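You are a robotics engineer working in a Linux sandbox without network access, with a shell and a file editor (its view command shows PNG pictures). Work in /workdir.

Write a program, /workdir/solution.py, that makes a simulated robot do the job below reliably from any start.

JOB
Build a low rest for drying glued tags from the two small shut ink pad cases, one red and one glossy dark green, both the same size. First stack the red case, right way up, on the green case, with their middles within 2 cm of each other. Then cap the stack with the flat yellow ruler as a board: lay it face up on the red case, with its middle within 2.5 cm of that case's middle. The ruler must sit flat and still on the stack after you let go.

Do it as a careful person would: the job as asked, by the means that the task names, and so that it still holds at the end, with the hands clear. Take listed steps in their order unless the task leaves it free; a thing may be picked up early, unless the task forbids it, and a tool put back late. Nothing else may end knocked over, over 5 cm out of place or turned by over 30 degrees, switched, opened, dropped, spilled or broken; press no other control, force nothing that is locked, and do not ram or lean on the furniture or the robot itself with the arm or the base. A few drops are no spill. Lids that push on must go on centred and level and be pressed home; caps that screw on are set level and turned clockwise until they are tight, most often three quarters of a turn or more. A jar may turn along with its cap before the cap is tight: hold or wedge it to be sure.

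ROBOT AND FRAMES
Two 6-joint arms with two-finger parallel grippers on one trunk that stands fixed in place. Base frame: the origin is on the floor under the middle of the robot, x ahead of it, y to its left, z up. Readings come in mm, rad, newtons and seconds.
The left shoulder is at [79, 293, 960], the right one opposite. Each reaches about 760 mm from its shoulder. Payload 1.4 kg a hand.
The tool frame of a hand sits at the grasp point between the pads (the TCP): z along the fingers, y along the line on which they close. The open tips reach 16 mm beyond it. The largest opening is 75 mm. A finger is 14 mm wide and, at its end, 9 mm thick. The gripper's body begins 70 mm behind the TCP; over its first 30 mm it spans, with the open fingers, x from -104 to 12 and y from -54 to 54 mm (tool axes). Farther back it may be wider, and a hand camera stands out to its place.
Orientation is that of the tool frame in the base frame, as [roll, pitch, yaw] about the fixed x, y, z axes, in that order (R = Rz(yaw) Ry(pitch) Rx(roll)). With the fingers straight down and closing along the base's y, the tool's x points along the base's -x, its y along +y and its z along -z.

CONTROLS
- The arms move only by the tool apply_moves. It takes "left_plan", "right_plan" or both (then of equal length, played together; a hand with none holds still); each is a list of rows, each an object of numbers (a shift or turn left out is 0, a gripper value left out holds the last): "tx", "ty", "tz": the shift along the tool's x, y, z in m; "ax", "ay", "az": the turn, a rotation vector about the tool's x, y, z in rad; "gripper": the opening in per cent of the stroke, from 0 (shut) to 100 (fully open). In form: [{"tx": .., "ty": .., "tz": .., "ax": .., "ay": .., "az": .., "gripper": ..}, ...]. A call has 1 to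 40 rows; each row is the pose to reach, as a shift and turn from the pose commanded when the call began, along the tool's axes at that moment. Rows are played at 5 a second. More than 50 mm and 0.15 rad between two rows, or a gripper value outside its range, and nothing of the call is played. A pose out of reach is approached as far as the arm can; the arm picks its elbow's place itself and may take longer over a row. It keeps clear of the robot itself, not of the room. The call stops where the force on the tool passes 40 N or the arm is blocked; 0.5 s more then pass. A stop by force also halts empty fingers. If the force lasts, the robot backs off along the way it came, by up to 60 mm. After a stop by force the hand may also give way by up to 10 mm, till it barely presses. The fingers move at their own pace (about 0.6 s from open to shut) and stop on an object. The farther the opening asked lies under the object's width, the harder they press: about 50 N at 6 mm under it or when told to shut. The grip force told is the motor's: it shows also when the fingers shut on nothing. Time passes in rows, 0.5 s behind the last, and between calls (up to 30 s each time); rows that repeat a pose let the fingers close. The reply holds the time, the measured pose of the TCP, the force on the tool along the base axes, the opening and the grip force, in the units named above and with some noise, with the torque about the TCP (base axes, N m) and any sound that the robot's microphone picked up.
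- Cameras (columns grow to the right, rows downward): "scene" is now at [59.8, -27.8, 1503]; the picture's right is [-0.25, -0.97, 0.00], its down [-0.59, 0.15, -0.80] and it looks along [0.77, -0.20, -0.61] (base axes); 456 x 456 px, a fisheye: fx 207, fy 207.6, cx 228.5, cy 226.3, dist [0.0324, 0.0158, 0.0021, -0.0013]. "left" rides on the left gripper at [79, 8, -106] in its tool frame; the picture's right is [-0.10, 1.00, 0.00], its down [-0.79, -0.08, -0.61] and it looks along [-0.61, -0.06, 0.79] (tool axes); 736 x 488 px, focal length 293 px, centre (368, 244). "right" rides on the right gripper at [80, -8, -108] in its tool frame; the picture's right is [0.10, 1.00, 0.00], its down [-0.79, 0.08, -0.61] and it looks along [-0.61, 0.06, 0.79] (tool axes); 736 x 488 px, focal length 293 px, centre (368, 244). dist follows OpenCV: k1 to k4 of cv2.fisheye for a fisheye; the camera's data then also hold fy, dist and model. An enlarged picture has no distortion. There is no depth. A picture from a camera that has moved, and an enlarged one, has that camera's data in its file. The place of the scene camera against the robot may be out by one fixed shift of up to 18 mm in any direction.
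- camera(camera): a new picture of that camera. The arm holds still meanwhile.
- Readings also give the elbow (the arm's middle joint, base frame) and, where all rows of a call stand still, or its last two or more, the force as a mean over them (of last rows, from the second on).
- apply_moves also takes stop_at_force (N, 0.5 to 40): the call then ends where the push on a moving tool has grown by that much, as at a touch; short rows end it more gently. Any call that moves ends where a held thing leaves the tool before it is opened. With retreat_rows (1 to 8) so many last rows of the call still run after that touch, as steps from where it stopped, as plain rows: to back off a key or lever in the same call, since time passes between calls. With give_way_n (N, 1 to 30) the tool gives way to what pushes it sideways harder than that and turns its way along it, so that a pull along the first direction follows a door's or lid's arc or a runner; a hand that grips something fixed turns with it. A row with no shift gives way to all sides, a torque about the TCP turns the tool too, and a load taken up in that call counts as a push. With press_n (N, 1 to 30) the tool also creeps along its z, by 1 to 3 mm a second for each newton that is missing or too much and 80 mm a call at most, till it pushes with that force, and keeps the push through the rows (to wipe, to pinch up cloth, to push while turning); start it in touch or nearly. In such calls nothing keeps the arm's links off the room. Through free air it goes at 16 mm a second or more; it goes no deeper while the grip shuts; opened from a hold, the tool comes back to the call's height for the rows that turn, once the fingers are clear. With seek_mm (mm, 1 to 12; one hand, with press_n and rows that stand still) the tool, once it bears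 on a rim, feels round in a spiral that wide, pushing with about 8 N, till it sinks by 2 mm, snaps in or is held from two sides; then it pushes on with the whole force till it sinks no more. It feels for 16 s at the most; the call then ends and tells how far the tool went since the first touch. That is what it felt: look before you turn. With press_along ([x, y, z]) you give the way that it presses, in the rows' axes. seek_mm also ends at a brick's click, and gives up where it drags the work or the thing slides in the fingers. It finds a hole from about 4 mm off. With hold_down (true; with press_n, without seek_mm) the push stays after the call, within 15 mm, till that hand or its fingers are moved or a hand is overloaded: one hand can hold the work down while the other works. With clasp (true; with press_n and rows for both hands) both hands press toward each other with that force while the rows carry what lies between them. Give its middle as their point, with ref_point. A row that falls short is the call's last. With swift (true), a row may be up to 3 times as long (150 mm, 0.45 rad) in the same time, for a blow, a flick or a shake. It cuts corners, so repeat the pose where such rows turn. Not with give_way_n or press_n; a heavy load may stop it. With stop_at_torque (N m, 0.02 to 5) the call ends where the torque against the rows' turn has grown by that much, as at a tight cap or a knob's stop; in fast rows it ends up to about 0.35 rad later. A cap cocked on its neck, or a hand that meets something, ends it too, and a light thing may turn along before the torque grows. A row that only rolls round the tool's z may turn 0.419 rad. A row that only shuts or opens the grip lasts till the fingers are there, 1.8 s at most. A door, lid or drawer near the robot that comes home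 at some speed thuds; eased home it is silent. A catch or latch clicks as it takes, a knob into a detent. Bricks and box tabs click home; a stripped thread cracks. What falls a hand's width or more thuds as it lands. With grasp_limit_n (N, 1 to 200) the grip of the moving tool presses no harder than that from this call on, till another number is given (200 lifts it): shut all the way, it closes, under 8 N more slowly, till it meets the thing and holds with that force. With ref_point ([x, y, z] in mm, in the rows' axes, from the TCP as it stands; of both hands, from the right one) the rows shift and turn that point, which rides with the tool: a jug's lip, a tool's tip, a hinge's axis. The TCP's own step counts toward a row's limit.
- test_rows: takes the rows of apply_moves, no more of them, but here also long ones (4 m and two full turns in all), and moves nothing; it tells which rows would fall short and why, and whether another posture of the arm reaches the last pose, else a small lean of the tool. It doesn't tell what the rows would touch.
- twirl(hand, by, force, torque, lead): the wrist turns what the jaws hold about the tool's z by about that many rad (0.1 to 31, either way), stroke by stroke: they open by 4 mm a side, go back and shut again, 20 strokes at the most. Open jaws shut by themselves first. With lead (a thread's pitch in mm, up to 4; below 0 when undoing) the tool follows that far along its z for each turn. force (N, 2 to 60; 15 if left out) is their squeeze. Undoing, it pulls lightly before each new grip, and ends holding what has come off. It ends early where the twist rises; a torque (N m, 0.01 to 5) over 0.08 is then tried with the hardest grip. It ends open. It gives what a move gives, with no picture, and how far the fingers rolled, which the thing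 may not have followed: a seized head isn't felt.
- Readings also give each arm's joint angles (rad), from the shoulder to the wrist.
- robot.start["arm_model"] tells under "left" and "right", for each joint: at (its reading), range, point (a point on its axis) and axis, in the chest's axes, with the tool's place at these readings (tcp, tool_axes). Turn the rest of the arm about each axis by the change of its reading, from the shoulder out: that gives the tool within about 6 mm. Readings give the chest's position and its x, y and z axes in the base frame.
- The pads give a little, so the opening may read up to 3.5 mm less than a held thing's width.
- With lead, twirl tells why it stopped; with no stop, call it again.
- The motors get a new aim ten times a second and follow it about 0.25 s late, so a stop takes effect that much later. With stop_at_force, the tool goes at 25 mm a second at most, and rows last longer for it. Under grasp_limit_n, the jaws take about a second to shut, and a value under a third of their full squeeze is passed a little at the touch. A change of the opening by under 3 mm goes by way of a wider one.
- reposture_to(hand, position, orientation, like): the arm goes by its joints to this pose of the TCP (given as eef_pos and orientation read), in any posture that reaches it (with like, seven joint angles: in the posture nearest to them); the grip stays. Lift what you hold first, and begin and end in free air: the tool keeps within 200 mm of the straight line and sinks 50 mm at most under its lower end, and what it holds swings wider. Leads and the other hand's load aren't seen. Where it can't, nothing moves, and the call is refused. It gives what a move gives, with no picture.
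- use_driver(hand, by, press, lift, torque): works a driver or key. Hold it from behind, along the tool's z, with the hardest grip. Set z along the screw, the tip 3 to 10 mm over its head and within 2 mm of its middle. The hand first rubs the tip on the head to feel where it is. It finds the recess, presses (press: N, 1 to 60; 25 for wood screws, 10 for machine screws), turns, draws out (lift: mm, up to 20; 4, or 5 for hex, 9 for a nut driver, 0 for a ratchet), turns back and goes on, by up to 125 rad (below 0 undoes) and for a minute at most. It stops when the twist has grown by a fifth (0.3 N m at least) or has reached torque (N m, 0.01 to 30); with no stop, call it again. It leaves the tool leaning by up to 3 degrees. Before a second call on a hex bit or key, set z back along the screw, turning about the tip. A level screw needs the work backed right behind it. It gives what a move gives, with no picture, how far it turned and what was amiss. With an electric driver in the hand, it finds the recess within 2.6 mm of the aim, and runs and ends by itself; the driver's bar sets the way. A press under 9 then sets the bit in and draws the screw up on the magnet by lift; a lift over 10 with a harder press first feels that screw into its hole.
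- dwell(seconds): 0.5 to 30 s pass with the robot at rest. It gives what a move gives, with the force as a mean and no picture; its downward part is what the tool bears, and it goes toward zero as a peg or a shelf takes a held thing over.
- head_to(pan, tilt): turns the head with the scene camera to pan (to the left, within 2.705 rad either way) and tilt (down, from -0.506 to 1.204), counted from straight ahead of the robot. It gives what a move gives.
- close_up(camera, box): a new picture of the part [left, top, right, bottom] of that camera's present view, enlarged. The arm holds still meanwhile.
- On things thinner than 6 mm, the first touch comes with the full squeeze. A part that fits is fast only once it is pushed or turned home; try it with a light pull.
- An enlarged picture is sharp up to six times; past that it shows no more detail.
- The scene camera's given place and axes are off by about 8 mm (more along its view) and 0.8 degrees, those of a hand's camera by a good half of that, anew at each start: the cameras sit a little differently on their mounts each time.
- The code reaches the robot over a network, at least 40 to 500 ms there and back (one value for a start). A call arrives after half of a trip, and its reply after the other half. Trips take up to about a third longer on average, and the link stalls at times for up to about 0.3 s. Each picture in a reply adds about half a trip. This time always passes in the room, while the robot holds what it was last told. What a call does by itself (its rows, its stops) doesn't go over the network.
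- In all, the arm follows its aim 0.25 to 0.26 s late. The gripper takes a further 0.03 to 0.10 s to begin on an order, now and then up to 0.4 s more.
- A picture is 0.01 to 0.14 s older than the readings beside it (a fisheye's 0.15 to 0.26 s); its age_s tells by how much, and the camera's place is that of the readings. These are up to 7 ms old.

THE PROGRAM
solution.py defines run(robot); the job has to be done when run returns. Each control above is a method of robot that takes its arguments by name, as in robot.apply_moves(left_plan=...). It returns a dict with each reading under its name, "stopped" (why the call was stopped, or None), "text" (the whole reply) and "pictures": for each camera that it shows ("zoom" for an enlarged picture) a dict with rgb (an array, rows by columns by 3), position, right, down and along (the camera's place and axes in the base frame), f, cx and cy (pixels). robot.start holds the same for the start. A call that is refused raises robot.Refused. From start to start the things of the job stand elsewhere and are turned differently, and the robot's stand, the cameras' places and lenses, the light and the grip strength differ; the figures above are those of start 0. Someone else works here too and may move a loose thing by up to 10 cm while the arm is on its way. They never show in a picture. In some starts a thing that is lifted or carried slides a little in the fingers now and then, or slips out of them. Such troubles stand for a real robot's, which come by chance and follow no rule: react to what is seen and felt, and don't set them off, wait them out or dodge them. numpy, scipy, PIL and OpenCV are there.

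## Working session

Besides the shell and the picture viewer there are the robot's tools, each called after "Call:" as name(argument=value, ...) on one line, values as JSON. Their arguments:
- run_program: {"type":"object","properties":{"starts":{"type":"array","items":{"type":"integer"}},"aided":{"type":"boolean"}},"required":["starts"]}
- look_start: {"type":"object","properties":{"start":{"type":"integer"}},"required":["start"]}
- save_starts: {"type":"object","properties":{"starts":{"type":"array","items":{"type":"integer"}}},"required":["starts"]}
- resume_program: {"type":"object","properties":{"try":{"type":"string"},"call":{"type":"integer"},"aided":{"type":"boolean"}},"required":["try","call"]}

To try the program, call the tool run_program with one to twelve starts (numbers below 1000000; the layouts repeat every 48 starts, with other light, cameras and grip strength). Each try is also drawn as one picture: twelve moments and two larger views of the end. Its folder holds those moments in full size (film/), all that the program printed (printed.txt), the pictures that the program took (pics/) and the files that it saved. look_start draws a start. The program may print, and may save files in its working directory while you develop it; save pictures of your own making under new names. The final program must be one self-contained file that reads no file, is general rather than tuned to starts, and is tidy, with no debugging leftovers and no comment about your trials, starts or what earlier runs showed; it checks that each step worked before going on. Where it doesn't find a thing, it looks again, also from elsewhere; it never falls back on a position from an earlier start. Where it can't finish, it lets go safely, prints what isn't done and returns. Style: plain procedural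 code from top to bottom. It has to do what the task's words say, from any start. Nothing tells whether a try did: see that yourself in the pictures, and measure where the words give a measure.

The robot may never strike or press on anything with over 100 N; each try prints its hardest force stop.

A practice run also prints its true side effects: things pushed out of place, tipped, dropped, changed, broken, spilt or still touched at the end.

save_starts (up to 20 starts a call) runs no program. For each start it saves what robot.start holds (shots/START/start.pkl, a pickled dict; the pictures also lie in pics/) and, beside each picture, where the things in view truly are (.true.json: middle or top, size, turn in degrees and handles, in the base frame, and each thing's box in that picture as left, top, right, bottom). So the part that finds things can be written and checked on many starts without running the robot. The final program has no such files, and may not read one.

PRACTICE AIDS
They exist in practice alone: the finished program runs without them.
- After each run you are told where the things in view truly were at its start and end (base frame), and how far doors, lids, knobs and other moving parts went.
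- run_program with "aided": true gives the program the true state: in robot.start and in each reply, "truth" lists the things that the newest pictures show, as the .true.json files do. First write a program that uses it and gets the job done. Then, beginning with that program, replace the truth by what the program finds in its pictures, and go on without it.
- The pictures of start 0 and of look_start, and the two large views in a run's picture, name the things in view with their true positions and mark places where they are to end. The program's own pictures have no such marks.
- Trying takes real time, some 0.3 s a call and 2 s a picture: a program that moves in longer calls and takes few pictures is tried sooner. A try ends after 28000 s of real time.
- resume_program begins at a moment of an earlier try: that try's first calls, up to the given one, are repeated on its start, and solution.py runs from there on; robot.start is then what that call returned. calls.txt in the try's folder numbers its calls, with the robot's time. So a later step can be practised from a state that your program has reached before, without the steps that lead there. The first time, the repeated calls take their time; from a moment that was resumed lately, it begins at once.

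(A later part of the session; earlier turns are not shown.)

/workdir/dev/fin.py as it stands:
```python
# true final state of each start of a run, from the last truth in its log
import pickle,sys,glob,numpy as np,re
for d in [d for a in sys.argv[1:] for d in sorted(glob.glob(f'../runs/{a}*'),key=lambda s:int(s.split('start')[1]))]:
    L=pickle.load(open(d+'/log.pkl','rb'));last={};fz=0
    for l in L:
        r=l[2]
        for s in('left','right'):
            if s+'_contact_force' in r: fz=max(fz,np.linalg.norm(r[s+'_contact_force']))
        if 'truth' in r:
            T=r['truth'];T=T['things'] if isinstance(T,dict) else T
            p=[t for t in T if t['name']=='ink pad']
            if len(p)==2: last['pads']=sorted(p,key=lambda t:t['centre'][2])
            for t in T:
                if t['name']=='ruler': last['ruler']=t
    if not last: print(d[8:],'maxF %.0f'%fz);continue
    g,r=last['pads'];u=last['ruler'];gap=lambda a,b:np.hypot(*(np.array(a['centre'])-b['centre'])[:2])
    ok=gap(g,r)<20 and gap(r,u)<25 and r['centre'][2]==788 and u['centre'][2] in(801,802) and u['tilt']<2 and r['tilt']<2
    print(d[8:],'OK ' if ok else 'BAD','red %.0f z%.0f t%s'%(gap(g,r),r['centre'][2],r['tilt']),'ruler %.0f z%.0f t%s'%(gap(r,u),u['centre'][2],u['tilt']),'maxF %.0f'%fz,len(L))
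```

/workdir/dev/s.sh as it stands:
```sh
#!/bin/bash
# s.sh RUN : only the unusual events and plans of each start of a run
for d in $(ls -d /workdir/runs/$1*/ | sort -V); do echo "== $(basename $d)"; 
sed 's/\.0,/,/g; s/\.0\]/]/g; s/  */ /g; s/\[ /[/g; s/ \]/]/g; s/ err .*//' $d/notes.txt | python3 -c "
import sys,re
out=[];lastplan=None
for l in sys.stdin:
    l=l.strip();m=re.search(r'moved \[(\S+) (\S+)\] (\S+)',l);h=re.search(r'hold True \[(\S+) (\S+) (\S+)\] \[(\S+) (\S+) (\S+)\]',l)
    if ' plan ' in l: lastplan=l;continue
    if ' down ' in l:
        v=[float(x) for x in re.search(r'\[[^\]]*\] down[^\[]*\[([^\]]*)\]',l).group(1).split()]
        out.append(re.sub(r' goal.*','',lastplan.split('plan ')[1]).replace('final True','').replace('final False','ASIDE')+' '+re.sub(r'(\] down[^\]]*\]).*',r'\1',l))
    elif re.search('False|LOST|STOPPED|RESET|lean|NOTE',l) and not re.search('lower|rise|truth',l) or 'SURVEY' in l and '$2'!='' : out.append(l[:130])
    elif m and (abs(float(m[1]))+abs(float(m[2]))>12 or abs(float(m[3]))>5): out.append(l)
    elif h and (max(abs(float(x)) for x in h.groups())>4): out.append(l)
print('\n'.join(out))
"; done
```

Call:
run_program(starts=[192,198,200,207,213,216,217,218,219,220,221,223], aided=true)

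```text
start 192: the program ran to its end; ended at 275 s after 184 calls; force stops 0; side effects: none; picture: runs/026_start192/film.png
truly, at the start (base frame, mm): ink pad middle [483.0, 45.0, 768.0], turned -40.0 degrees; ink pad middle [704.0, -59.0, 768.0], turned 44.0 degrees; ruler middle [530.0, 107.0, 761.0], turned 136.0 degrees; red ink pad lid middle [482.0, 43.0, 778.0], turned to -0.0 degrees (shut 0.0, open 150.0); card scrap middle [445.0, 325.0, 760.0], turned -31.0 degrees; black card strip middle [564.0, 246.0, 760.0]; gift tag middle [336.0, 435.0, 760.0], turned 53.0 degrees; patterned paper strip middle [637.0, 210.0, 761.0]; gift tag middle [276.0, 488.0, 760.0], turned 40.0 degrees
truly, at the end (base frame, mm): ink pad middle [707.0, -60.0, 788.0], turned 19.0 degrees; ink pad middle [704.0, -59.0, 768.0], turned 44.0 degrees; ruler middle [708.0, -60.0, 801.0], turned 150.0 degrees; gift tag middle [276.0, 488.0, 760.0], turned 40.0 degrees; gift tag middle [336.0, 435.0, 760.0], turned 53.0 degrees; gift tag middle [226.0, 552.0, 760.0], turned 57.0 degrees; journal card middle [357.0, 576.0, 760.0], turned -40.0 degrees; journal card middle [421.0, 506.0, 760.0], turned -49.0 degrees; journal card middle [283.0, 636.0, 760.0], turned -52.0 degrees; card scrap middle [445.0, 325.0, 760.0], turned -31.0 degrees; corner rounder lever middle [552.0, 474.0, 809.0], turned to -0.0 degrees (shut 0.0, open 16.0); rubber stamp middle [449.0, 647.0, 773.0], turned -50.0 degrees; rubber stamp middle [502.0, 594.0, 773.0], turned -41.0 degrees; corner rounder middle [541.0, 463.0, 783.0], turned -45.0 degrees; pencil middle [400.0, 774.0, 764.0], turned 47.0 degrees; pencil middle [368.0, 792.0, 764.0], turned 43.0 degrees
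truly, parts that move: red ink pad lid turns from 0 (shut) to 150 (open) degrees: -0 at the start, -0 to -0 on the way, -0 at the end; corner rounder lever turns from 0 (shut) to 16 (open) degrees: -0 at the start, -0 to -0 on the way, -0 at the end; corner rounder punch slides from 0 (shut) to 7 (open) mm: -0 at the start, -0 to -0 on the way, -0 at the end; green ink pad lid turns from 0 (shut) to 150 (open) degrees: -0 at the start, -0 to -0 on the way, -0 at the end; finished flipbook cover turns from 0 (shut) to 160 (open) degrees: -0 at the start, -0 to -0 on the way, -0 at the end; finished flipbook flap turns from -8 (shut) to 150 (open) degrees: -0 at the start, -0 to -0 on the way, -0 at the end; punch pliers handle turns from 0 (shut) to 19 (open) degrees: -0 at the start, -0 to -0 on the way, -0 at the end; white flipbook page turns from 0 (shut) to 125 (open) degrees: -0 at the start, -0 to -0 on the way, -0 at the end
The red case lies on the green one, and the ruler on top.

start 198: the program ran to its end; ended at 149 s after 113 calls; force stops 0; side effects: none; picture: runs/026_start198/film.png
truly, at the start (base frame, mm): ink pad middle [519.0, -175.0, 768.0], turned 124.0 degrees; ink pad middle [620.0, -112.0, 768.0], turned 91.0 degrees; ruler middle [422.0, 71.0, 761.0], turned 54.0 degrees; black card strip middle [493.0, 246.0, 760.0]; card scrap middle [375.0, 325.0, 760.0], turned -31.0 degrees; patterned paper strip middle [566.0, 210.0, 761.0]; red ink pad lid middle [521.0, -174.0, 778.0], turned to -0.0 degrees (shut 0.0, open 150.0); gift tag middle [265.0, 435.0, 760.0], turned 53.0 degrees; green ink pad lid middle [622.0, -112.0, 778.0], turned to -0.0 degrees (shut 0.0, open 150.0); white chenille tie middle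 [593.0, 348.0, 763.0]; white chenille tie middle [619.0, 358.0, 777.0]; corner rounder lever middle [481.0, 474.0, 809.0], turned to -0.0 degrees (shut 0.0, open 16.0); finished flipbook cover middle [633.0, 358.0, 772.0], turned to -0.0 degrees (shut 0.0, open 160.0); corner rounder middle [470.0, 463.0, 783.0], turned -45.0 degrees; finished flipbook middle [642.0, 352.0, 768.0], turned -45.0 degrees
truly, at the end (base frame, mm): ink pad middle [622.0, -111.0, 788.0], turned 177.0 degrees; ink pad middle [620.0, -112.0, 768.0], turned 91.0 degrees; ruler middle [623.0, -111.0, 801.0], turned 43.0 degrees; gift tag middle [265.0, 435.0, 760.0], turned 53.0 degrees; journal card middle [350.0, 506.0, 760.0], turned -49.0 degrees; gift tag middle [205.0, 488.0, 760.0], turned 40.0 degrees; corner rounder lever middle [481.0, 474.0, 809.0], turned to -0.0 degrees (shut 0.0, open 16.0); journal card middle [286.0, 576.0, 760.0], turned -40.0 degrees; card scrap middle [375.0, 325.0, 760.0], turned -31.0 degrees; corner rounder middle [470.0, 463.0, 783.0], turned -45.0 degrees; rubber stamp middle [431.0, 594.0, 773.0], turned -41.0 degrees; rubber stamp middle [378.0, 647.0, 773.0], turned -50.0 degrees; journal card middle [212.0, 636.0, 760.0], turned -52.0 degrees; black card strip middle [493.0, 246.0, 760.0]; embosser lever middle [613.0, 606.0, 834.0], turned to -0.0 degrees (shut 0.0, open 28.0); white chenille tie middle [593.0, 348.0, 763.0]
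truly, parts that move: red ink pad lid turns from 0 (shut) to 150 (open) degrees: -0 at the start, -0 to -0 on the way, -0 at the end; green ink pad lid turns from 0 (shut) to 150 (open) degrees: -0 at the start, -0 to -0 on the way, -0 at the end; corner rounder lever turns from 0 (shut) to 16 (open) degrees: -0 at the start, -0 to -0 on the way, -0 at the end; finished flipbook cover turns from 0 (shut) to 160 (open) degrees: -0 at the start, -0 to -0 on the way, -0 at the end; embosser lever turns from 0 (shut) to 28 (open) degrees: -0 at the start, -0 to -0 on the way, -0 at the end; punch pliers handle turns from 0 (shut) to 19 (open) degrees: -0 at the start, -0 to -0 on the way, -0 at the end; corner rounder punch slides from 0 (shut) to 7 (open) mm: -0 at the start, -0 to -0 on the way, -0 at the end
The red case lies on the green one, and the ruler on top.

start 200: the program ran to its end; ended at 225 s after 163 calls; force stops 0; side effects: none; picture: runs/026_start200/film.png
truly, at the start (base frame, mm): ink pad middle [498.0, -153.0, 768.0], turned 143.0 degrees; ink pad middle [730.0, -188.0, 768.0], turned -149.0 degrees; ruler middle [529.0, 82.0, 761.0], turned 132.0 degrees; red ink pad lid middle [499.0, -151.0, 778.0], turned to -0.0 degrees (shut 0.0, open 150.0); card scrap middle [445.0, 325.0, 760.0], turned -31.0 degrees; black card strip middle [564.0, 246.0, 760.0]; patterned paper strip middle [637.0, 210.0, 761.0]; green ink pad lid middle [729.0, -186.0, 778.0], turned to -0.0 degrees (shut 0.0, open 150.0); gift tag middle [336.0, 435.0, 760.0], turned 53.0 degrees
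truly, at the end (base frame, mm): ink pad middle [731.0, -188.0, 788.0], turned -174.0 degrees; ink pad middle [730.0, -188.0, 768.0], turned -149.0 degrees; ruler middle [732.0, -192.0, 801.0], turned 12.0 degrees; gift tag middle [336.0, 435.0, 760.0], turned 53.0 degrees; gift tag middle [276.0, 488.0, 760.0], turned 40.0 degrees; gift tag middle [226.0, 552.0, 760.0], turned 57.0 degrees; journal card middle [421.0, 506.0, 760.0], turned -49.0 degrees; journal card middle [357.0, 576.0, 760.0], turned -40.0 degrees; card scrap middle [445.0, 325.0, 760.0], turned -31.0 degrees; journal card middle [283.0, 636.0, 760.0], turned -52.0 degrees; corner rounder lever middle [552.0, 474.0, 809.0], turned to -0.0 degrees (shut 0.0, open 16.0); rubber stamp middle [502.0, 594.0, 773.0], turned -41.0 degrees; rubber stamp middle [449.0, 647.0, 773.0], turned -50.0 degrees; corner rounder middle [541.0, 463.0, 783.0], turned -45.0 degrees; pencil middle [400.0, 774.0, 764.0], turned 47.0 degrees; pencil middle [368.0, 792.0, 764.0], turned 43.0 degrees
truly, parts that move: red ink pad lid turns from 0 (shut) to 150 (open) degrees: -0 at the start, -0 to -0 on the way, -0 at the end; green ink pad lid turns from 0 (shut) to 150 (open) degrees: -0 at the start, -0 to -0 on the way, -0 at the end; corner rounder lever turns from 0 (shut) to 16 (open) degrees: -0 at the start, -0 to -0 on the way, -0 at the end; punch pliers handle turns from 0 (shut) to 19 (open) degrees: -0 at the start, -0 to -0 on the way, -0 at the end; finished flipbook cover turns from 0 (shut) to 160 (open) degrees: -0 at the start, -0 to -0 on the way, -0 at the end; finished flipbook flap turns from -8 (shut) to 150 (open) degrees: -0 at the start, -0 to -0 on the way, -0 at the end; closure flap turns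 from 0 (shut) to 178 (open) degrees: 163 at the start, 163 to 163 on the way, 163 at the end; corner rounder punch slides from 0 (shut) to 7 (open) mm: -0 at the start, -0 to -0 on the way, -0 at the end
The red case lies on the green one, and the ruler on top.

start 207: the program ran to its end; ended at 128 s after 109 calls; force stops 0; side effects: none; picture: runs/026_start207/film.png
truly, at the start (base frame, mm): ink pad middle [583.0, -20.0, 768.0], turned 40.0 degrees; ink pad middle [671.0, 43.0, 768.0], turned 179.0 degrees; ruler middle [382.0, 203.0, 761.0], turned 128.0 degrees; card scrap middle [445.0, 396.0, 760.0], turned -31.0 degrees; black card strip middle [564.0, 317.0, 760.0]; gift tag middle [336.0, 506.0, 760.0], turned 53.0 degrees; patterned paper strip middle [637.0, 281.0, 761.0]; red ink pad lid middle [584.0, -21.0, 778.0], turned to -0.0 degrees (shut 0.0, open 150.0); gift tag middle [276.0, 559.0, 760.0], turned 40.0 degrees; journal card middle [420.0, 576.0, 760.0], turned -49.0 degrees; corner rounder lever middle [552.0, 545.0, 809.0], turned to -0.0 degrees (shut 0.0, open 16.0); green ink pad lid middle [671.0, 45.0, 778.0], turned to -0.0 degrees (shut 0.0, open 150.0); corner rounder middle [541.0, 534.0, 783.0], turned -45.0 degrees
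truly, at the end (base frame, mm): ink pad middle [674.0, 47.0, 788.0], turned 29.0 degrees; ink pad middle [671.0, 43.0, 768.0], turned 179.0 degrees; ruler middle [675.0, 44.0, 802.0], turned 156.0 degrees; gift tag middle [336.0, 506.0, 760.0], turned 53.0 degrees; gift tag middle [276.0, 559.0, 760.0], turned 40.0 degrees; card scrap middle [445.0, 396.0, 760.0], turned -31.0 degrees; journal card middle [420.0, 576.0, 760.0], turned -49.0 degrees; gift tag middle [226.0, 622.0, 760.0], turned 57.0 degrees; journal card middle [357.0, 647.0, 760.0], turned -40.0 degrees; corner rounder lever middle [552.0, 545.0, 809.0], turned to -0.0 degrees (shut 0.0, open 16.0); journal card middle [283.0, 707.0, 760.0], turned -52.0 degrees; corner rounder middle [541.0, 534.0, 783.0], turned -45.0 degrees; rubber stamp middle [502.0, 665.0, 773.0], turned -41.0 degrees; rubber stamp middle [449.0, 718.0, 773.0], turned -50.0 degrees
truly, parts that move: red ink pad lid turns from 0 (shut) to 150 (open) degrees: -0 at the start, -0 to -0 on the way, -0 at the end; corner rounder lever turns from 0 (shut) to 16 (open) degrees: -0 at the start, -0 to -0 on the way, -0 at the end; green ink pad lid turns from 0 (shut) to 150 (open) degrees: -0 at the start, -0 to -0 on the way, -0 at the end; corner rounder punch slides from 0 (shut) to 7 (open) mm: -0 at the start, -0 to -0 on the way, -0 at the end; punch pliers handle turns from 0 (shut) to 19 (open) degrees: -0 at the start, -0 to -0 on the way, -0 at the end; finished flipbook cover turns from 0 (shut) to 160 (open) degrees: -0 at the start, -0 to -0 on the way, -0 at the end; closure flap turns from 0 (shut) to 178 (open) degrees: 163 at the start, 163 to 163 on the way, 163 at the end; black flipbook cover turns from 0 (shut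) to 178 (open) degrees: -0 at the start, -0 to -0 on the way, -0 at the end
The red case lies on the green one, and the ruler on top.

start 213: the program ran to its end; ended at 293 s after 219 calls; force stops 0; side effects: none; picture: runs/026_start213/film.png
truly, at the start (base frame, mm): ink pad middle [611.0, 57.0, 768.0], turned -67.0 degrees; ink pad middle [709.0, -120.0, 768.0], turned 155.0 degrees; ruler middle [499.0, 153.0, 761.0], turned -139.0 degrees; red ink pad lid middle [609.0, 56.0, 778.0], turned to -0.0 degrees (shut 0.0, open 150.0); card scrap middle [445.0, 396.0, 760.0], turned -31.0 degrees; black card strip middle [564.0, 317.0, 760.0]; green ink pad lid middle [710.0, -118.0, 778.0], turned to -0.0 degrees (shut 0.0, open 150.0); gift tag middle [336.0, 506.0, 760.0], turned 53.0 degrees; patterned paper strip middle [637.0, 280.0, 761.0]
truly, at the end (base frame, mm): ink pad middle [714.0, -118.0, 788.0], turned 10.0 degrees; ink pad middle [709.0, -120.0, 768.0], turned 155.0 degrees; ruler middle [715.0, -118.0, 801.0], turned -160.0 degrees; gift tag middle [336.0, 506.0, 760.0], turned 53.0 degrees; gift tag middle [276.0, 559.0, 760.0], turned 40.0 degrees; gift tag middle [226.0, 622.0, 760.0], turned 57.0 degrees; journal card middle [421.0, 576.0, 760.0], turned -49.0 degrees; card scrap middle [445.0, 396.0, 760.0], turned -31.0 degrees; journal card middle [357.0, 647.0, 760.0], turned -40.0 degrees; corner rounder lever middle [552.0, 545.0, 809.0], turned to -0.0 degrees (shut 0.0, open 16.0); journal card middle [283.0, 707.0, 760.0], turned -52.0 degrees; corner rounder middle [541.0, 534.0, 783.0], turned -45.0 degrees; rubber stamp middle [502.0, 665.0, 773.0], turned -41.0 degrees; rubber stamp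 middle [449.0, 718.0, 773.0], turned -50.0 degrees
truly, parts that move: red ink pad lid turns from 0 (shut) to 150 (open) degrees: -0 at the start, -0 to 12.6 on the way, -0 at the end; green ink pad lid turns from 0 (shut) to 150 (open) degrees: -0 at the start, -0 to -0 on the way, -0 at the end; corner rounder lever turns from 0 (shut) to 16 (open) degrees: -0 at the start, -0 to -0 on the way, -0 at the end; punch pliers handle turns from 0 (shut) to 19 (open) degrees: -0 at the start, -0 to -0 on the way, -0 at the end; finished flipbook cover turns from 0 (shut) to 160 (open) degrees: -0 at the start, -0 to -0 on the way, -0 at the end; finished flipbook flap turns from -8 (shut) to 150 (open) degrees: -0 at the start, -0 to -0 on the way, -0 at the end; closure flap turns from 0 (shut) to 178 (open) degrees: 163 at the start, 163 to 163 on the way, 163 at the end; corner rounder punch slides from 0 (shut) to 7 (open) mm: -0 at the start, -0 to -0 on the way, -0 at the end
The red case lies on the green one, and the ruler on top.

start 216: the program ran to its end; ended at 144 s after 124 calls; force stops 0; side effects: none; picture: runs/026_start216/film.png
truly, at the start (base frame, mm): ink pad middle [548.0, -33.0, 768.0], turned 11.0 degrees; ink pad middle [670.0, 49.0, 768.0], turned -62.0 degrees; ruler middle [412.0, 125.0, 761.0], turned 59.0 degrees; card scrap middle [445.0, 396.0, 760.0], turned -31.0 degrees; black card strip middle [564.0, 317.0, 760.0]; red ink pad lid middle [548.0, -35.0, 778.0], turned to -0.0 degrees (shut 0.0, open 150.0); gift tag middle [336.0, 506.0, 760.0], turned 53.0 degrees; patterned paper strip middle [637.0, 280.0, 761.0]; green ink pad lid middle [668.0, 48.0, 778.0], turned to -0.0 degrees (shut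 0.0, open 150.0); journal card middle [421.0, 576.0, 760.0], turned -49.0 degrees; corner rounder lever middle [552.0, 545.0, 809.0], turned to -0.0 degrees (shut 0.0, open 16.0); corner rounder middle [541.0, 534.0, 783.0], turned -45.0 degrees; white chenille tie middle [690.0, 428.0, 777.0]
truly, at the end (base frame, mm): ink pad middle [675.0, 47.0, 788.0], turned -21.0 degrees; ink pad middle [670.0, 49.0, 768.0], turned -62.0 degrees; ruler middle [677.0, 48.0, 801.0], turned -16.0 degrees; gift tag middle [336.0, 506.0, 760.0], turned 53.0 degrees; gift tag middle [276.0, 559.0, 760.0], turned 40.0 degrees; card scrap middle [445.0, 396.0, 760.0], turned -31.0 degrees; gift tag middle [226.0, 622.0, 760.0], turned 57.0 degrees; journal card middle [421.0, 576.0, 760.0], turned -49.0 degrees; journal card middle [357.0, 647.0, 760.0], turned -40.0 degrees; corner rounder lever middle [552.0, 545.0, 809.0], turned to -0.0 degrees (shut 0.0, open 16.0); journal card middle [283.0, 707.0, 760.0], turned -52.0 degrees; corner rounder middle [541.0, 534.0, 783.0], turned -45.0 degrees; rubber stamp middle [502.0, 665.0, 773.0], turned -41.0 degrees; rubber stamp middle [449.0, 718.0, 773.0], turned -50.0 degrees
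truly, parts that move: red ink pad lid turns from 0 (shut) to 150 (open) degrees: -0 at the start, -0 to -0 on the way, -0 at the end; green ink pad lid turns from 0 (shut) to 150 (open) degrees: -0 at the start, -0 to -0 on the way, -0 at the end; corner rounder lever turns from 0 (shut) to 16 (open) degrees: -0 at the start, -0 to -0 on the way, -0 at the end; punch pliers handle turns from 0 (shut) to 19 (open) degrees: -0 at the start, -0 to -0 on the way, -0 at the end; closure flap turns from 0 (shut) to 178 (open) degrees: 163 at the start, 163 to 163 on the way, 163 at the end; finished flipbook flap turns from -8 (shut) to 150 (open) degrees: -0 at the start, -0 to -0 on the way, -0 at the end; finished flipbook cover turns from 0 (shut) to 160 (open) degrees: -0 at the start, -0 to -0 on the way, -0 at the end; brown flipbook page turns from 0 (shut) to 125 (open) degrees: -0 at the start, -0 to -0 on the way, -0 at the end
The red case lies on the green one, and the ruler on top.

start 217: the program ran to its end; ended at 374 s after 281 calls; force stops 0; side effects: none; picture: runs/026_start217/film.png
truly, at the start (base frame, mm): ink pad middle [479.0, -49.0, 768.0], turned 24.0 degrees; ink pad middle [721.0, -111.0, 768.0], turned -53.0 degrees; ruler middle [512.0, 118.0, 761.0], turned -21.0 degrees; red ink pad lid middle [480.0, -50.0, 778.0], turned to -0.0 degrees (shut 0.0, open 150.0); card scrap middle [445.0, 325.0, 760.0], turned -31.0 degrees; black card strip middle [564.0, 246.0, 760.0]; patterned paper strip middle [637.0, 210.0, 761.0]; gift tag middle [336.0, 435.0, 760.0], turned 53.0 degrees; white chenille tie middle [663.0, 348.0, 763.0]; corner rounder lever middle [552.0, 474.0, 809.0], turned to -0.0 degrees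 (shut 0.0, open 16.0); journal card middle [421.0, 506.0, 760.0], turned -49.0 degrees; corner rounder middle [541.0, 463.0, 783.0], turned -45.0 degrees; white chenille tie middle [690.0, 358.0, 777.0]; finished flipbook cover middle [703.0, 359.0, 772.0], turned to -0.0 degrees (shut 0.0, open 160.0); finished flipbook middle [713.0, 352.0, 768.0], turned -45.0 degrees; finished flipbook flap middle [730.0, 346.0, 770.0], turned to -0.0 degrees (shut -8.0, open 150.0)
truly, at the end (base frame, mm): ink pad middle [722.0, -112.0, 788.0], turned 22.0 degrees; ink pad middle [721.0, -111.0, 768.0], turned -53.0 degrees; ruler middle [725.0, -114.0, 801.0], turned 12.0 degrees; gift tag middle [276.0, 488.0, 760.0], turned 40.0 degrees; gift tag middle [336.0, 435.0, 760.0], turned 53.0 degrees; gift tag middle [226.0, 552.0, 760.0], turned 57.0 degrees; journal card middle [357.0, 576.0, 760.0], turned -40.0 degrees; journal card middle [421.0, 506.0, 760.0], turned -49.0 degrees; journal card middle [283.0, 637.0, 760.0], turned -52.0 degrees; card scrap middle [445.0, 325.0, 760.0], turned -31.0 degrees; corner rounder lever middle [552.0, 474.0, 809.0], turned to -0.0 degrees (shut 0.0, open 16.0); rubber stamp middle [502.0, 594.0, 773.0], turned -41.0 degrees; corner rounder middle [541.0, 463.0, 783.0], turned -45.0 degrees; pencil middle [367.0, 792.0, 764.0], turned 43.0 degrees; black card strip middle [564.0, 246.0, 760.0]
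truly, parts that move: red ink pad lid turns from 0 (shut) to 150 (open) degrees: -0 at the start, -0 to 27.2 on the way, -0 at the end; corner rounder lever turns from 0 (shut) to 16 (open) degrees: -0 at the start, -0 to -0 on the way, -0 at the end; finished flipbook cover turns from 0 (shut) to 160 (open) degrees: -0 at the start, -0 to -0 on the way, -0 at the end; finished flipbook flap turns from -8 (shut) to 150 (open) degrees: -0 at the start, -0 to -0 on the way, -0 at the end; green ink pad lid turns from 0 (shut) to 150 (open) degrees: -0 at the start, -0 to -0 on the way, -0 at the end; corner rounder punch slides from 0 (shut) to 7 (open) mm: -0 at the start, -0 to -0 on the way, -0 at the end; punch pliers handle turns from 0 (shut) to 19 (open) degrees: -0 at the start, -0 to -0 on the way, -0 at the end; white flipbook page turns from 0 (shut) to 125 (open) degrees: -0 at the start, -0 to -0 on the way, -0 at the end
The red case lies on the green one, and the ruler on top.

start 218: the program ran to its end; ended at 205 s after 141 calls; force stops 0; side effects: none; picture: runs/026_start218/film.png
truly, at the start (base frame, mm): ink pad middle [431.0, 25.0, 768.0], turned -117.0 degrees; ink pad middle [651.0, -114.0, 768.0], turned 100.0 degrees; ruler middle [421.0, 134.0, 761.0], turned 48.0 degrees; red ink pad lid middle [429.0, 26.0, 778.0], turned to -0.0 degrees (shut 0.0, open 150.0); card scrap middle [445.0, 396.0, 760.0], turned -31.0 degrees; black card strip middle [564.0, 317.0, 760.0]; patterned paper strip middle [637.0, 281.0, 761.0]; green ink pad lid middle [653.0, -113.0, 778.0], turned to -0.0 degrees (shut 0.0, open 150.0); gift tag middle [336.0, 506.0, 760.0], turned 53.0 degrees
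truly, at the end (base frame, mm): ink pad middle [654.0, -112.0, 788.0], turned -160.0 degrees; ink pad middle [651.0, -114.0, 768.0], turned 100.0 degrees; ruler middle [656.0, -110.0, 801.0], turned 26.0 degrees; gift tag middle [336.0, 506.0, 760.0], turned 53.0 degrees; gift tag middle [276.0, 559.0, 760.0], turned 40.0 degrees; card scrap middle [445.0, 396.0, 760.0], turned -31.0 degrees; journal card middle [420.0, 576.0, 760.0], turned -49.0 degrees; gift tag middle [226.0, 622.0, 760.0], turned 57.0 degrees; journal card middle [357.0, 647.0, 760.0], turned -40.0 degrees; corner rounder lever middle [552.0, 545.0, 809.0], turned to -0.0 degrees (shut 0.0, open 16.0); journal card middle [283.0, 707.0, 760.0], turned -52.0 degrees; corner rounder middle [541.0, 534.0, 783.0], turned -45.0 degrees; rubber stamp middle [449.0, 718.0, 773.0], turned -50.0 degrees; white chenille tie middle [663.0, 419.0, 763.0]
truly, parts that move: red ink pad lid turns from 0 (shut) to 150 (open) degrees: -0 at the start, -0 to -0 on the way, -0 at the end; green ink pad lid turns from 0 (shut) to 150 (open) degrees: -0 at the start, -0 to -0 on the way, -0 at the end; corner rounder lever turns from 0 (shut) to 16 (open) degrees: -0 at the start, -0 to -0 on the way, -0 at the end; corner rounder punch slides from 0 (shut) to 7 (open) mm: -0 at the start, -0 to -0 on the way, -0 at the end; punch pliers handle turns from 0 (shut) to 19 (open) degrees: -0 at the start, -0 to -0 on the way, -0 at the end
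The red case lies on the green one, and the ruler on top.

start 219: the program ran to its end; ended at 161 s after 125 calls; force stops 0; side effects: none; picture: runs/026_start219/film.png
truly, at the start (base frame, mm): ink pad middle [453.0, 52.0, 768.0], turned -2.0 degrees; ink pad middle [587.0, -104.0, 768.0], turned 21.0 degrees; ruler middle [382.0, 131.0, 761.0], turned -131.0 degrees; red ink pad lid middle [453.0, 50.0, 778.0], turned to -0.0 degrees (shut 0.0, open 150.0); black card strip middle [493.0, 317.0, 760.0]; card scrap middle [375.0, 396.0, 760.0], turned -31.0 degrees; patterned paper strip middle [566.0, 281.0, 761.0]; green ink pad lid middle [588.0, -106.0, 778.0], turned to -0.0 degrees (shut 0.0, open 150.0); gift tag middle [265.0, 506.0, 760.0], turned 53.0 degrees; white chenille tie middle [592.0, 419.0, 763.0]; white chenille tie middle [619.0, 429.0, 777.0]; corner rounder lever middle [481.0, 545.0, 809.0], turned to -0.0 degrees (shut 0.0, open 16.0); finished flipbook cover middle [633.0, 429.0, 772.0], turned to -0.0 degrees (shut 0.0, open 160.0); corner rounder middle [470.0, 534.0, 783.0], turned -45.0 degrees; finished flipbook middle [642.0, 423.0, 768.0], turned -45.0 degrees; finished flipbook flap middle [659.0, 417.0, 770.0], turned to -0.0 degrees (shut -8.0, open 150.0)
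truly, at the end (base frame, mm): ink pad middle [590.0, -103.0, 788.0], turned 6.0 degrees; ink pad middle [587.0, -104.0, 768.0], turned 21.0 degrees; ruler middle [589.0, -104.0, 801.0], turned -134.0 degrees; gift tag middle [265.0, 506.0, 760.0], turned 53.0 degrees; card scrap middle [375.0, 396.0, 760.0], turned -31.0 degrees; gift tag middle [205.0, 559.0, 760.0], turned 40.0 degrees; journal card middle [350.0, 576.0, 760.0], turned -49.0 degrees; corner rounder lever middle [481.0, 545.0, 809.0], turned to -0.0 degrees (shut 0.0, open 16.0); corner rounder middle [470.0, 534.0, 783.0], turned -45.0 degrees; journal card middle [286.0, 647.0, 760.0], turned -40.0 degrees; rubber stamp middle [431.0, 665.0, 773.0], turned -41.0 degrees; journal card middle [212.0, 707.0, 760.0], turned -52.0 degrees; rubber stamp middle [378.0, 718.0, 773.0], turned -50.0 degrees; patterned paper strip middle [566.0, 281.0, 761.0]; finished flipbook cover middle [633.0, 429.0, 772.0], turned to -0.0 degrees (shut 0.0, open 160.0); finished flipbook middle [642.0, 423.0, 768.0], turned -45.0 degrees
truly, parts that move: red ink pad lid turns from 0 (shut) to 150 (open) degrees: -0 at the start, -0 to -0 on the way, -0 at the end; green ink pad lid turns from 0 (shut) to 150 (open) degrees: -0 at the start, -0 to -0 on the way, -0 at the end; corner rounder lever turns from 0 (shut) to 16 (open) degrees: -0 at the start, -0 to -0 on the way, -0 at the end; finished flipbook cover turns from 0 (shut) to 160 (open) degrees: -0 at the start, -0 to -0 on the way, -0 at the end; finished flipbook flap turns from -8 (shut) to 150 (open) degrees: -0 at the start, -0 to -0 on the way, -0 at the end; punch pliers handle turns from 0 (shut) to 19 (open) degrees: -0 at the start, -0 to -0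 on the way, -0 at the end; corner rounder punch slides from 0 (shut) to 7 (open) mm: -0 at the start, -0 to -0 on the way, -0 at the end
The red case lies on the green one, and the ruler on top.

start 220: the program ran to its end; ended at 159 s after 108 calls; force stops 0; side effects: none; picture: runs/026_start220/film.png
truly, at the start (base frame, mm): ink pad middle [427.0, -74.0, 768.0], turned -75.0 degrees; ink pad middle [650.0, -87.0, 768.0], turned 65.0 degrees; ruler middle [353.0, 142.0, 761.0], turned 171.0 degrees; red ink pad lid middle [425.0, -74.0, 778.0], turned to -0.0 degrees (shut 0.0, open 150.0); card scrap middle [375.0, 325.0, 760.0], turned -31.0 degrees; black card strip middle [493.0, 246.0, 760.0]; green ink pad lid middle [652.0, -88.0, 778.0], turned to -0.0 degrees (shut 0.0, open 150.0); patterned paper strip middle [566.0, 210.0, 761.0]; gift tag middle [265.0, 435.0, 760.0], turned 53.0 degrees; corner rounder lever middle [481.0, 474.0, 809.0], turned to -0.0 degrees (shut 0.0, open 16.0); gift tag middle [205.0, 488.0, 760.0], turned 40.0 degrees; white chenille tie middle [593.0, 348.0, 763.0]; journal card middle [350.0, 506.0, 760.0], turned -49.0 degrees; corner rounder middle [470.0, 463.0, 783.0], turned -45.0 degrees; white chenille tie middle [619.0, 358.0, 777.0]
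truly, at the end (base frame, mm): ink pad middle [654.0, -87.0, 788.0], turned -155.0 degrees; ink pad middle [650.0, -87.0, 768.0], turned 65.0 degrees; ruler middle [648.0, -88.0, 801.0], turned -165.0 degrees; gift tag middle [265.0, 435.0, 760.0], turned 53.0 degrees; journal card middle [350.0, 506.0, 760.0], turned -49.0 degrees; gift tag middle [205.0, 488.0, 760.0], turned 40.0 degrees; journal card middle [286.0, 576.0, 760.0], turned -40.0 degrees; corner rounder lever middle [481.0, 474.0, 809.0], turned to -0.0 degrees (shut 0.0, open 16.0); card scrap middle [375.0, 325.0, 760.0], turned -31.0 degrees; gift tag middle [156.0, 552.0, 760.0], turned 57.0 degrees; corner rounder middle [470.0, 463.0, 783.0], turned -45.0 degrees; rubber stamp middle [431.0, 594.0, 773.0], turned -41.0 degrees; rubber stamp middle [378.0, 647.0, 773.0], turned -50.0 degrees; journal card middle [212.0, 636.0, 760.0], turned -52.0 degrees; black card strip middle [493.0, 246.0, 760.0]; embosser lever middle [613.0, 606.0, 834.0], turned to -0.0 degrees (shut 0.0, open 28.0)
truly, parts that move: red ink pad lid turns from 0 (shut) to 150 (open) degrees: -0 at the start, -0 to -0 on the way, -0 at the end; green ink pad lid turns from 0 (shut) to 150 (open) degrees: -0 at the start, -0 to -0 on the way, -0 at the end; corner rounder lever turns from 0 (shut) to 16 (open) degrees: -0 at the start, -0 to -0 on the way, -0 at the end; embosser lever turns from 0 (shut) to 28 (open) degrees: -0 at the start, -0 to -0 on the way, -0 at the end; finished flipbook cover turns from 0 (shut) to 160 (open) degrees: -0 at the start, -0 to -0 on the way, -0 at the end; corner rounder punch slides from 0 (shut) to 7 (open) mm: -0 at the start, -0 to -0 on the way, -0 at the end; punch pliers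 handle turns from 0 (shut) to 19 (open) degrees: -0 at the start, -0 to -0 on the way, -0 at the end; closure flap turns from 0 (shut) to 178 (open) degrees: 163 at the start, 163 to 163 on the way, 163 at the end
The red case lies on the green one, and the ruler on top.

start 221: the program ran to its end; ended at 223 s after 170 calls; force stops 0; side effects: none; picture: runs/026_start221/film.png
truly, at the start (base frame, mm): ink pad middle [657.0, 47.0, 768.0], turned 166.0 degrees; ink pad middle [641.0, -163.0, 768.0], turned -150.0 degrees; ruler middle [503.0, 88.0, 761.0], turned -115.0 degrees; card scrap middle [481.0, 361.0, 760.0], turned -31.0 degrees; black card strip middle [599.0, 282.0, 760.0]; green ink pad lid middle [640.0, -162.0, 778.0], turned to -0.0 degrees (shut 0.0, open 150.0); red ink pad lid middle [657.0, 49.0, 778.0], turned to -0.0 degrees (shut 0.0, open 150.0); patterned paper strip middle [672.0, 245.0, 761.0]; gift tag middle [371.0, 470.0, 760.0], turned 53.0 degrees; gift tag middle [311.0, 523.0, 760.0], turned 40.0 degrees; corner rounder lever middle [587.0, 510.0, 809.0], turned to -0.0 degrees (shut 0.0, open 16.0); white chenille tie middle [699.0, 383.0, 763.0]; journal card middle [456.0, 541.0, 760.0], turned -49.0 degrees; corner rounder middle [576.0, 499.0, 783.0], turned -45.0 degrees; white chenille tie middle [725.0, 393.0, 777.0]; finished flipbook cover middle [739.0, 394.0, 772.0], turned to -0.0 degrees (shut 0.0, open 160.0)
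truly, at the end (base frame, mm): ink pad middle [645.0, -167.0, 788.0], turned -162.0 degrees; ink pad middle [641.0, -163.0, 768.0], turned -150.0 degrees; ruler middle [645.0, -166.0, 801.0], turned -154.0 degrees; gift tag middle [311.0, 523.0, 760.0], turned 40.0 degrees; gift tag middle [371.0, 470.0, 760.0], turned 53.0 degrees; gift tag middle [262.0, 587.0, 760.0], turned 57.0 degrees; journal card middle [456.0, 541.0, 760.0], turned -49.0 degrees; journal card middle [392.0, 612.0, 760.0], turned -40.0 degrees; card scrap middle [481.0, 361.0, 760.0], turned -31.0 degrees; journal card middle [318.0, 672.0, 760.0], turned -52.0 degrees; corner rounder lever middle [587.0, 510.0, 809.0], turned to -0.0 degrees (shut 0.0, open 16.0); corner rounder punch middle [594.0, 516.0, 791.0], slid to -0.0 (shut 0.0, open 7.0); rubber stamp middle [484.0, 682.0, 773.0], turned -50.0 degrees; corner rounder middle [576.0, 499.0, 783.0], turned -45.0 degrees; rubber stamp middle [537.0, 629.0, 773.0], turned -41.0 degrees; black card strip middle [599.0, 282.0, 760.0]
truly, parts that move: green ink pad lid turns from 0 (shut) to 150 (open) degrees: -0 at the start, -0 to -0 on the way, -0 at the end; red ink pad lid turns from 0 (shut) to 150 (open) degrees: -0 at the start, -0 to -0 on the way, -0 at the end; corner rounder lever turns from 0 (shut) to 16 (open) degrees: -0 at the start, -0 to -0 on the way, -0 at the end; finished flipbook cover turns from 0 (shut) to 160 (open) degrees: -0 at the start, -0 to -0 on the way, -0 at the end; punch pliers handle turns from 0 (shut) to 19 (open) degrees: -0 at the start, -0 to -0 on the way, -0 at the end; finished flipbook flap turns from -8 (shut) to 150 (open) degrees: -0 at the start, -0 to -0 on the way, -0 at the end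; closure flap turns from 0 (shut) to 178 (open) degrees: 163 at the start, 163 to 163 on the way, 163 at the end; corner rounder punch slides from 0 (shut) to 7 (open) mm: -0 at the start, -0 to -0 on the way, -0 at the end
The red case lies on the green one, and the ruler on top.

start 223: the program ran to its end; ended at 174 s after 111 calls; force stops 0; side effects: none; picture: runs/026_start223/film.png
truly, at the start (base frame, mm): ink pad middle [435.0, -105.0, 768.0], turned -144.0 degrees; ink pad middle [634.0, -112.0, 768.0], turned 162.0 degrees; ruler middle [342.0, 147.0, 761.0], turned 63.0 degrees; black card strip middle [493.0, 246.0, 760.0]; card scrap middle [375.0, 325.0, 760.0], turned -31.0 degrees; red ink pad lid middle [434.0, -104.0, 778.0], turned to -0.0 degrees (shut 0.0, open 150.0); patterned paper strip middle [566.0, 210.0, 761.0]; gift tag middle [265.0, 435.0, 760.0], turned 53.0 degrees; white chenille tie middle [593.0, 348.0, 763.0]; corner rounder lever middle [481.0, 474.0, 809.0], turned to -0.0 degrees (shut 0.0, open 16.0); white chenille tie middle [619.0, 358.0, 777.0]; corner rounder middle [470.0, 463.0, 783.0], turned -45.0 degrees; finished flipbook cover middle [633.0, 358.0, 772.0], turned to -0.0 degrees (shut 0.0, open 160.0); finished flipbook middle [642.0, 352.0, 768.0], turned -45.0 degrees; finished flipbook flap middle [659.0, 346.0, 770.0], turned to -0.0 degrees (shut -8.0, open 150.0); journal card middle [350.0, 506.0, 760.0], turned -49.0 degrees
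truly, at the end (base frame, mm): ink pad middle [633.0, -109.0, 788.0], turned -149.0 degrees; ink pad middle [634.0, -112.0, 768.0], turned 162.0 degrees; ruler middle [633.0, -110.0, 801.0], turned 42.0 degrees; gift tag middle [265.0, 435.0, 760.0], turned 53.0 degrees; journal card middle [350.0, 506.0, 760.0], turned -49.0 degrees; gift tag middle [205.0, 488.0, 760.0], turned 40.0 degrees; corner rounder lever middle [481.0, 474.0, 809.0], turned to -0.0 degrees (shut 0.0, open 16.0); journal card middle [286.0, 576.0, 760.0], turned -40.0 degrees; card scrap middle [375.0, 325.0, 760.0], turned -31.0 degrees; gift tag middle [156.0, 552.0, 760.0], turned 57.0 degrees; corner rounder middle [470.0, 463.0, 783.0], turned -45.0 degrees; rubber stamp middle [431.0, 594.0, 773.0], turned -41.0 degrees; rubber stamp middle [378.0, 647.0, 773.0], turned -50.0 degrees; journal card middle [212.0, 636.0, 760.0], turned -52.0 degrees; black card strip middle [493.0, 246.0, 760.0]; embosser lever middle [613.0, 606.0, 834.0], turned to -0.0 degrees (shut 0.0, open 28.0)
truly, parts that move: red ink pad lid turns from 0 (shut) to 150 (open) degrees: -0 at the start, -0 to -0 on the way, -0 at the end; corner rounder lever turns from 0 (shut) to 16 (open) degrees: -0 at the start, -0 to -0 on the way, -0 at the end; finished flipbook cover turns from 0 (shut) to 160 (open) degrees: -0 at the start, -0 to -0 on the way, -0 at the end; finished flipbook flap turns from -8 (shut) to 150 (open) degrees: -0 at the start, -0 to -0 on the way, -0 at the end; embosser lever turns from 0 (shut) to 28 (open) degrees: -0 at the start, -0 to -0 on the way, -0 at the end; green ink pad lid turns from 0 (shut) to 150 (open) degrees: -0 at the start, -0 to -0 on the way, -0 at the end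; corner rounder punch slides from 0 (shut) to 7 (open) mm: -0 at the start, -0 to -0 on the way, -0 at the end; punch pliers handle turns from 0 (shut) to 19 (open) degrees: -0 at the start, -0 to -0 on the way, -0 at the end
The red case lies on the green one, and the ruler on top.
```

```bash
cd /workdir/dev; python fin.py 026; grep -hE 'False' ../runs/026*/notes.txt | grep -c look; for d in ../runs/026*; do echo "$(basename $d) surveys $(grep -c SURVEY $d/notes.txt) lost $(grep -c LOST $d/notes.txt) loose $(grep -c loose $d/notes.txt) lookfail: $(grep 'look.*False' $d/notes.txt | awk '{printf "%s%s/%s ",$1,$3,$4}') $(grep -c 'down .* False \[' $d/notes.txt)"; done; ./s.sh 026_start217 | cut -c1-130
```

```text
026_start192 OK  red 3 z788 t0 ruler 1 z801 t0 maxF 10 185
026_start198 OK  red 2 z788 t0 ruler 1 z801 t0 maxF 13 114
026_start200 OK  red 1 z788 t0 ruler 4 z801 t0 maxF 17 164
026_start207 OK  red 5 z788 t0 ruler 3 z802 t1 maxF 13 110
026_start213 OK  red 5 z788 t0 ruler 1 z801 t0 maxF 14 220
026_start216 OK  red 5 z788 t0 ruler 2 z801 t0 maxF 13 125
026_start217 OK  red 1 z788 t0 ruler 4 z801 t0 maxF 10 282
026_start218 OK  red 4 z788 t0 ruler 3 z801 t0 maxF 9 142
026_start219 OK  red 3 z788 t0 ruler 1 z801 t0 maxF 13 126
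026_start220 OK  red 4 z788 t0 ruler 6 z801 t0 maxF 9 109
026_start221 OK  red 6 z788 t0 ruler 1 z801 t0 maxF 14 171
026_start223 OK  red 3 z788 t0 ruler 1 z801 t0 maxF 14 112
13
026_start192 surveys 6 lost 0 loose 0 lookfail: [23]left/red [29]left/red [31]left/red  0
026_start198 surveys 3 lost 0 loose 0 lookfail:  0
026_start200 surveys 4 lost 0 loose 0 lookfail: [139]right/red  0
026_start207 surveys 3 lost 0 loose 0 lookfail:  0
026_start213 surveys 5 lost 1 loose 0 lookfail: [14]left/red  0
026_start216 surveys 3 lost 0 loose 0 lookfail: [62]left/ruler [95]left/red  0
026_start217 surveys 7 lost 1 loose 2 lookfail: [253]right/red  0
026_start218 surveys 4 lost 1 loose 0 lookfail: [121]right/red  0
026_start219 surveys 3 lost 0 loose 0 lookfail: [14]right/red [20]right/red  0
026_start220 surveys 3 lost 0 loose 0 lookfail: [86]right/red  0
026_start221 surveys 4 lost 0 loose 0 lookfail: [14]left/red  0
026_start223 surveys 3 lost 0 loose 0 lookfail:  0
== 026_start217
right cost 1.2 tilt 50 back 4  [23] down False True [0.5 0. -0.5]
[31] STOPPED stopped in row 9 (right hand): the held thing left the tool; the commanded pose is now the measured one
[31] AIM RESET 24.52 False
[31] LOST 0.10
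right cost 1.3 tilt 50 back 4  [52] down False True [0.2 -0.3 -0.]
[59] hold False [0. 0. 0.] [-0. 0. -0.] red sunk inf
[59] NOTE loose inf
[61] hold True [0.7 0. -12.1] [0. -0.5 0.] red sunk 12.2
right cost 3.6 tilt 49 back 3 ASIDE [68] down True [-2.3 -2.3 -2.8]
[83] look scene green True [736.6 -111.2 760.] 127 moved [6.7 -9.8] -2.8
right cost 1.3 tilt 50 back 4  [97] down False True [-0.2 0.5 -0.9]
[104] hold False [0. 0. 0.] [-0. 0. 0.] red sunk inf
[104] NOTE loose inf
[106] hold False [0. 0. 0.] [-0. 0. 0.] red sunk inf
right cost 0.1 tilt 50 back 5 ASIDE [113] down True [-3. -1.2 -14.5]
right cost 1.3 tilt 50 back 4  [142] down False True [2.1 0.9 0.4]
right cost 0.1 tilt 50 back 7  [163] down True [-2.1 -0.8 -1.4]
left cost 4.1 tilt 20 back 0 ASIDE [195] down True True [1.5 -0.5 -1.1]
left cost 4.1 tilt 20 back 2 ASIDE [211] down False [0.3 -0.8 -1.1]
right cost 1.2 tilt 47 back 24  [242] down True True [-2. -2. -2.8]
[253] look right red False
[254] NOTE far end 4.00 1.0 0.12587857
right cost 0.1 tilt 48 back 23  [267] down False [-0.3 -0.2 -1.1]
```

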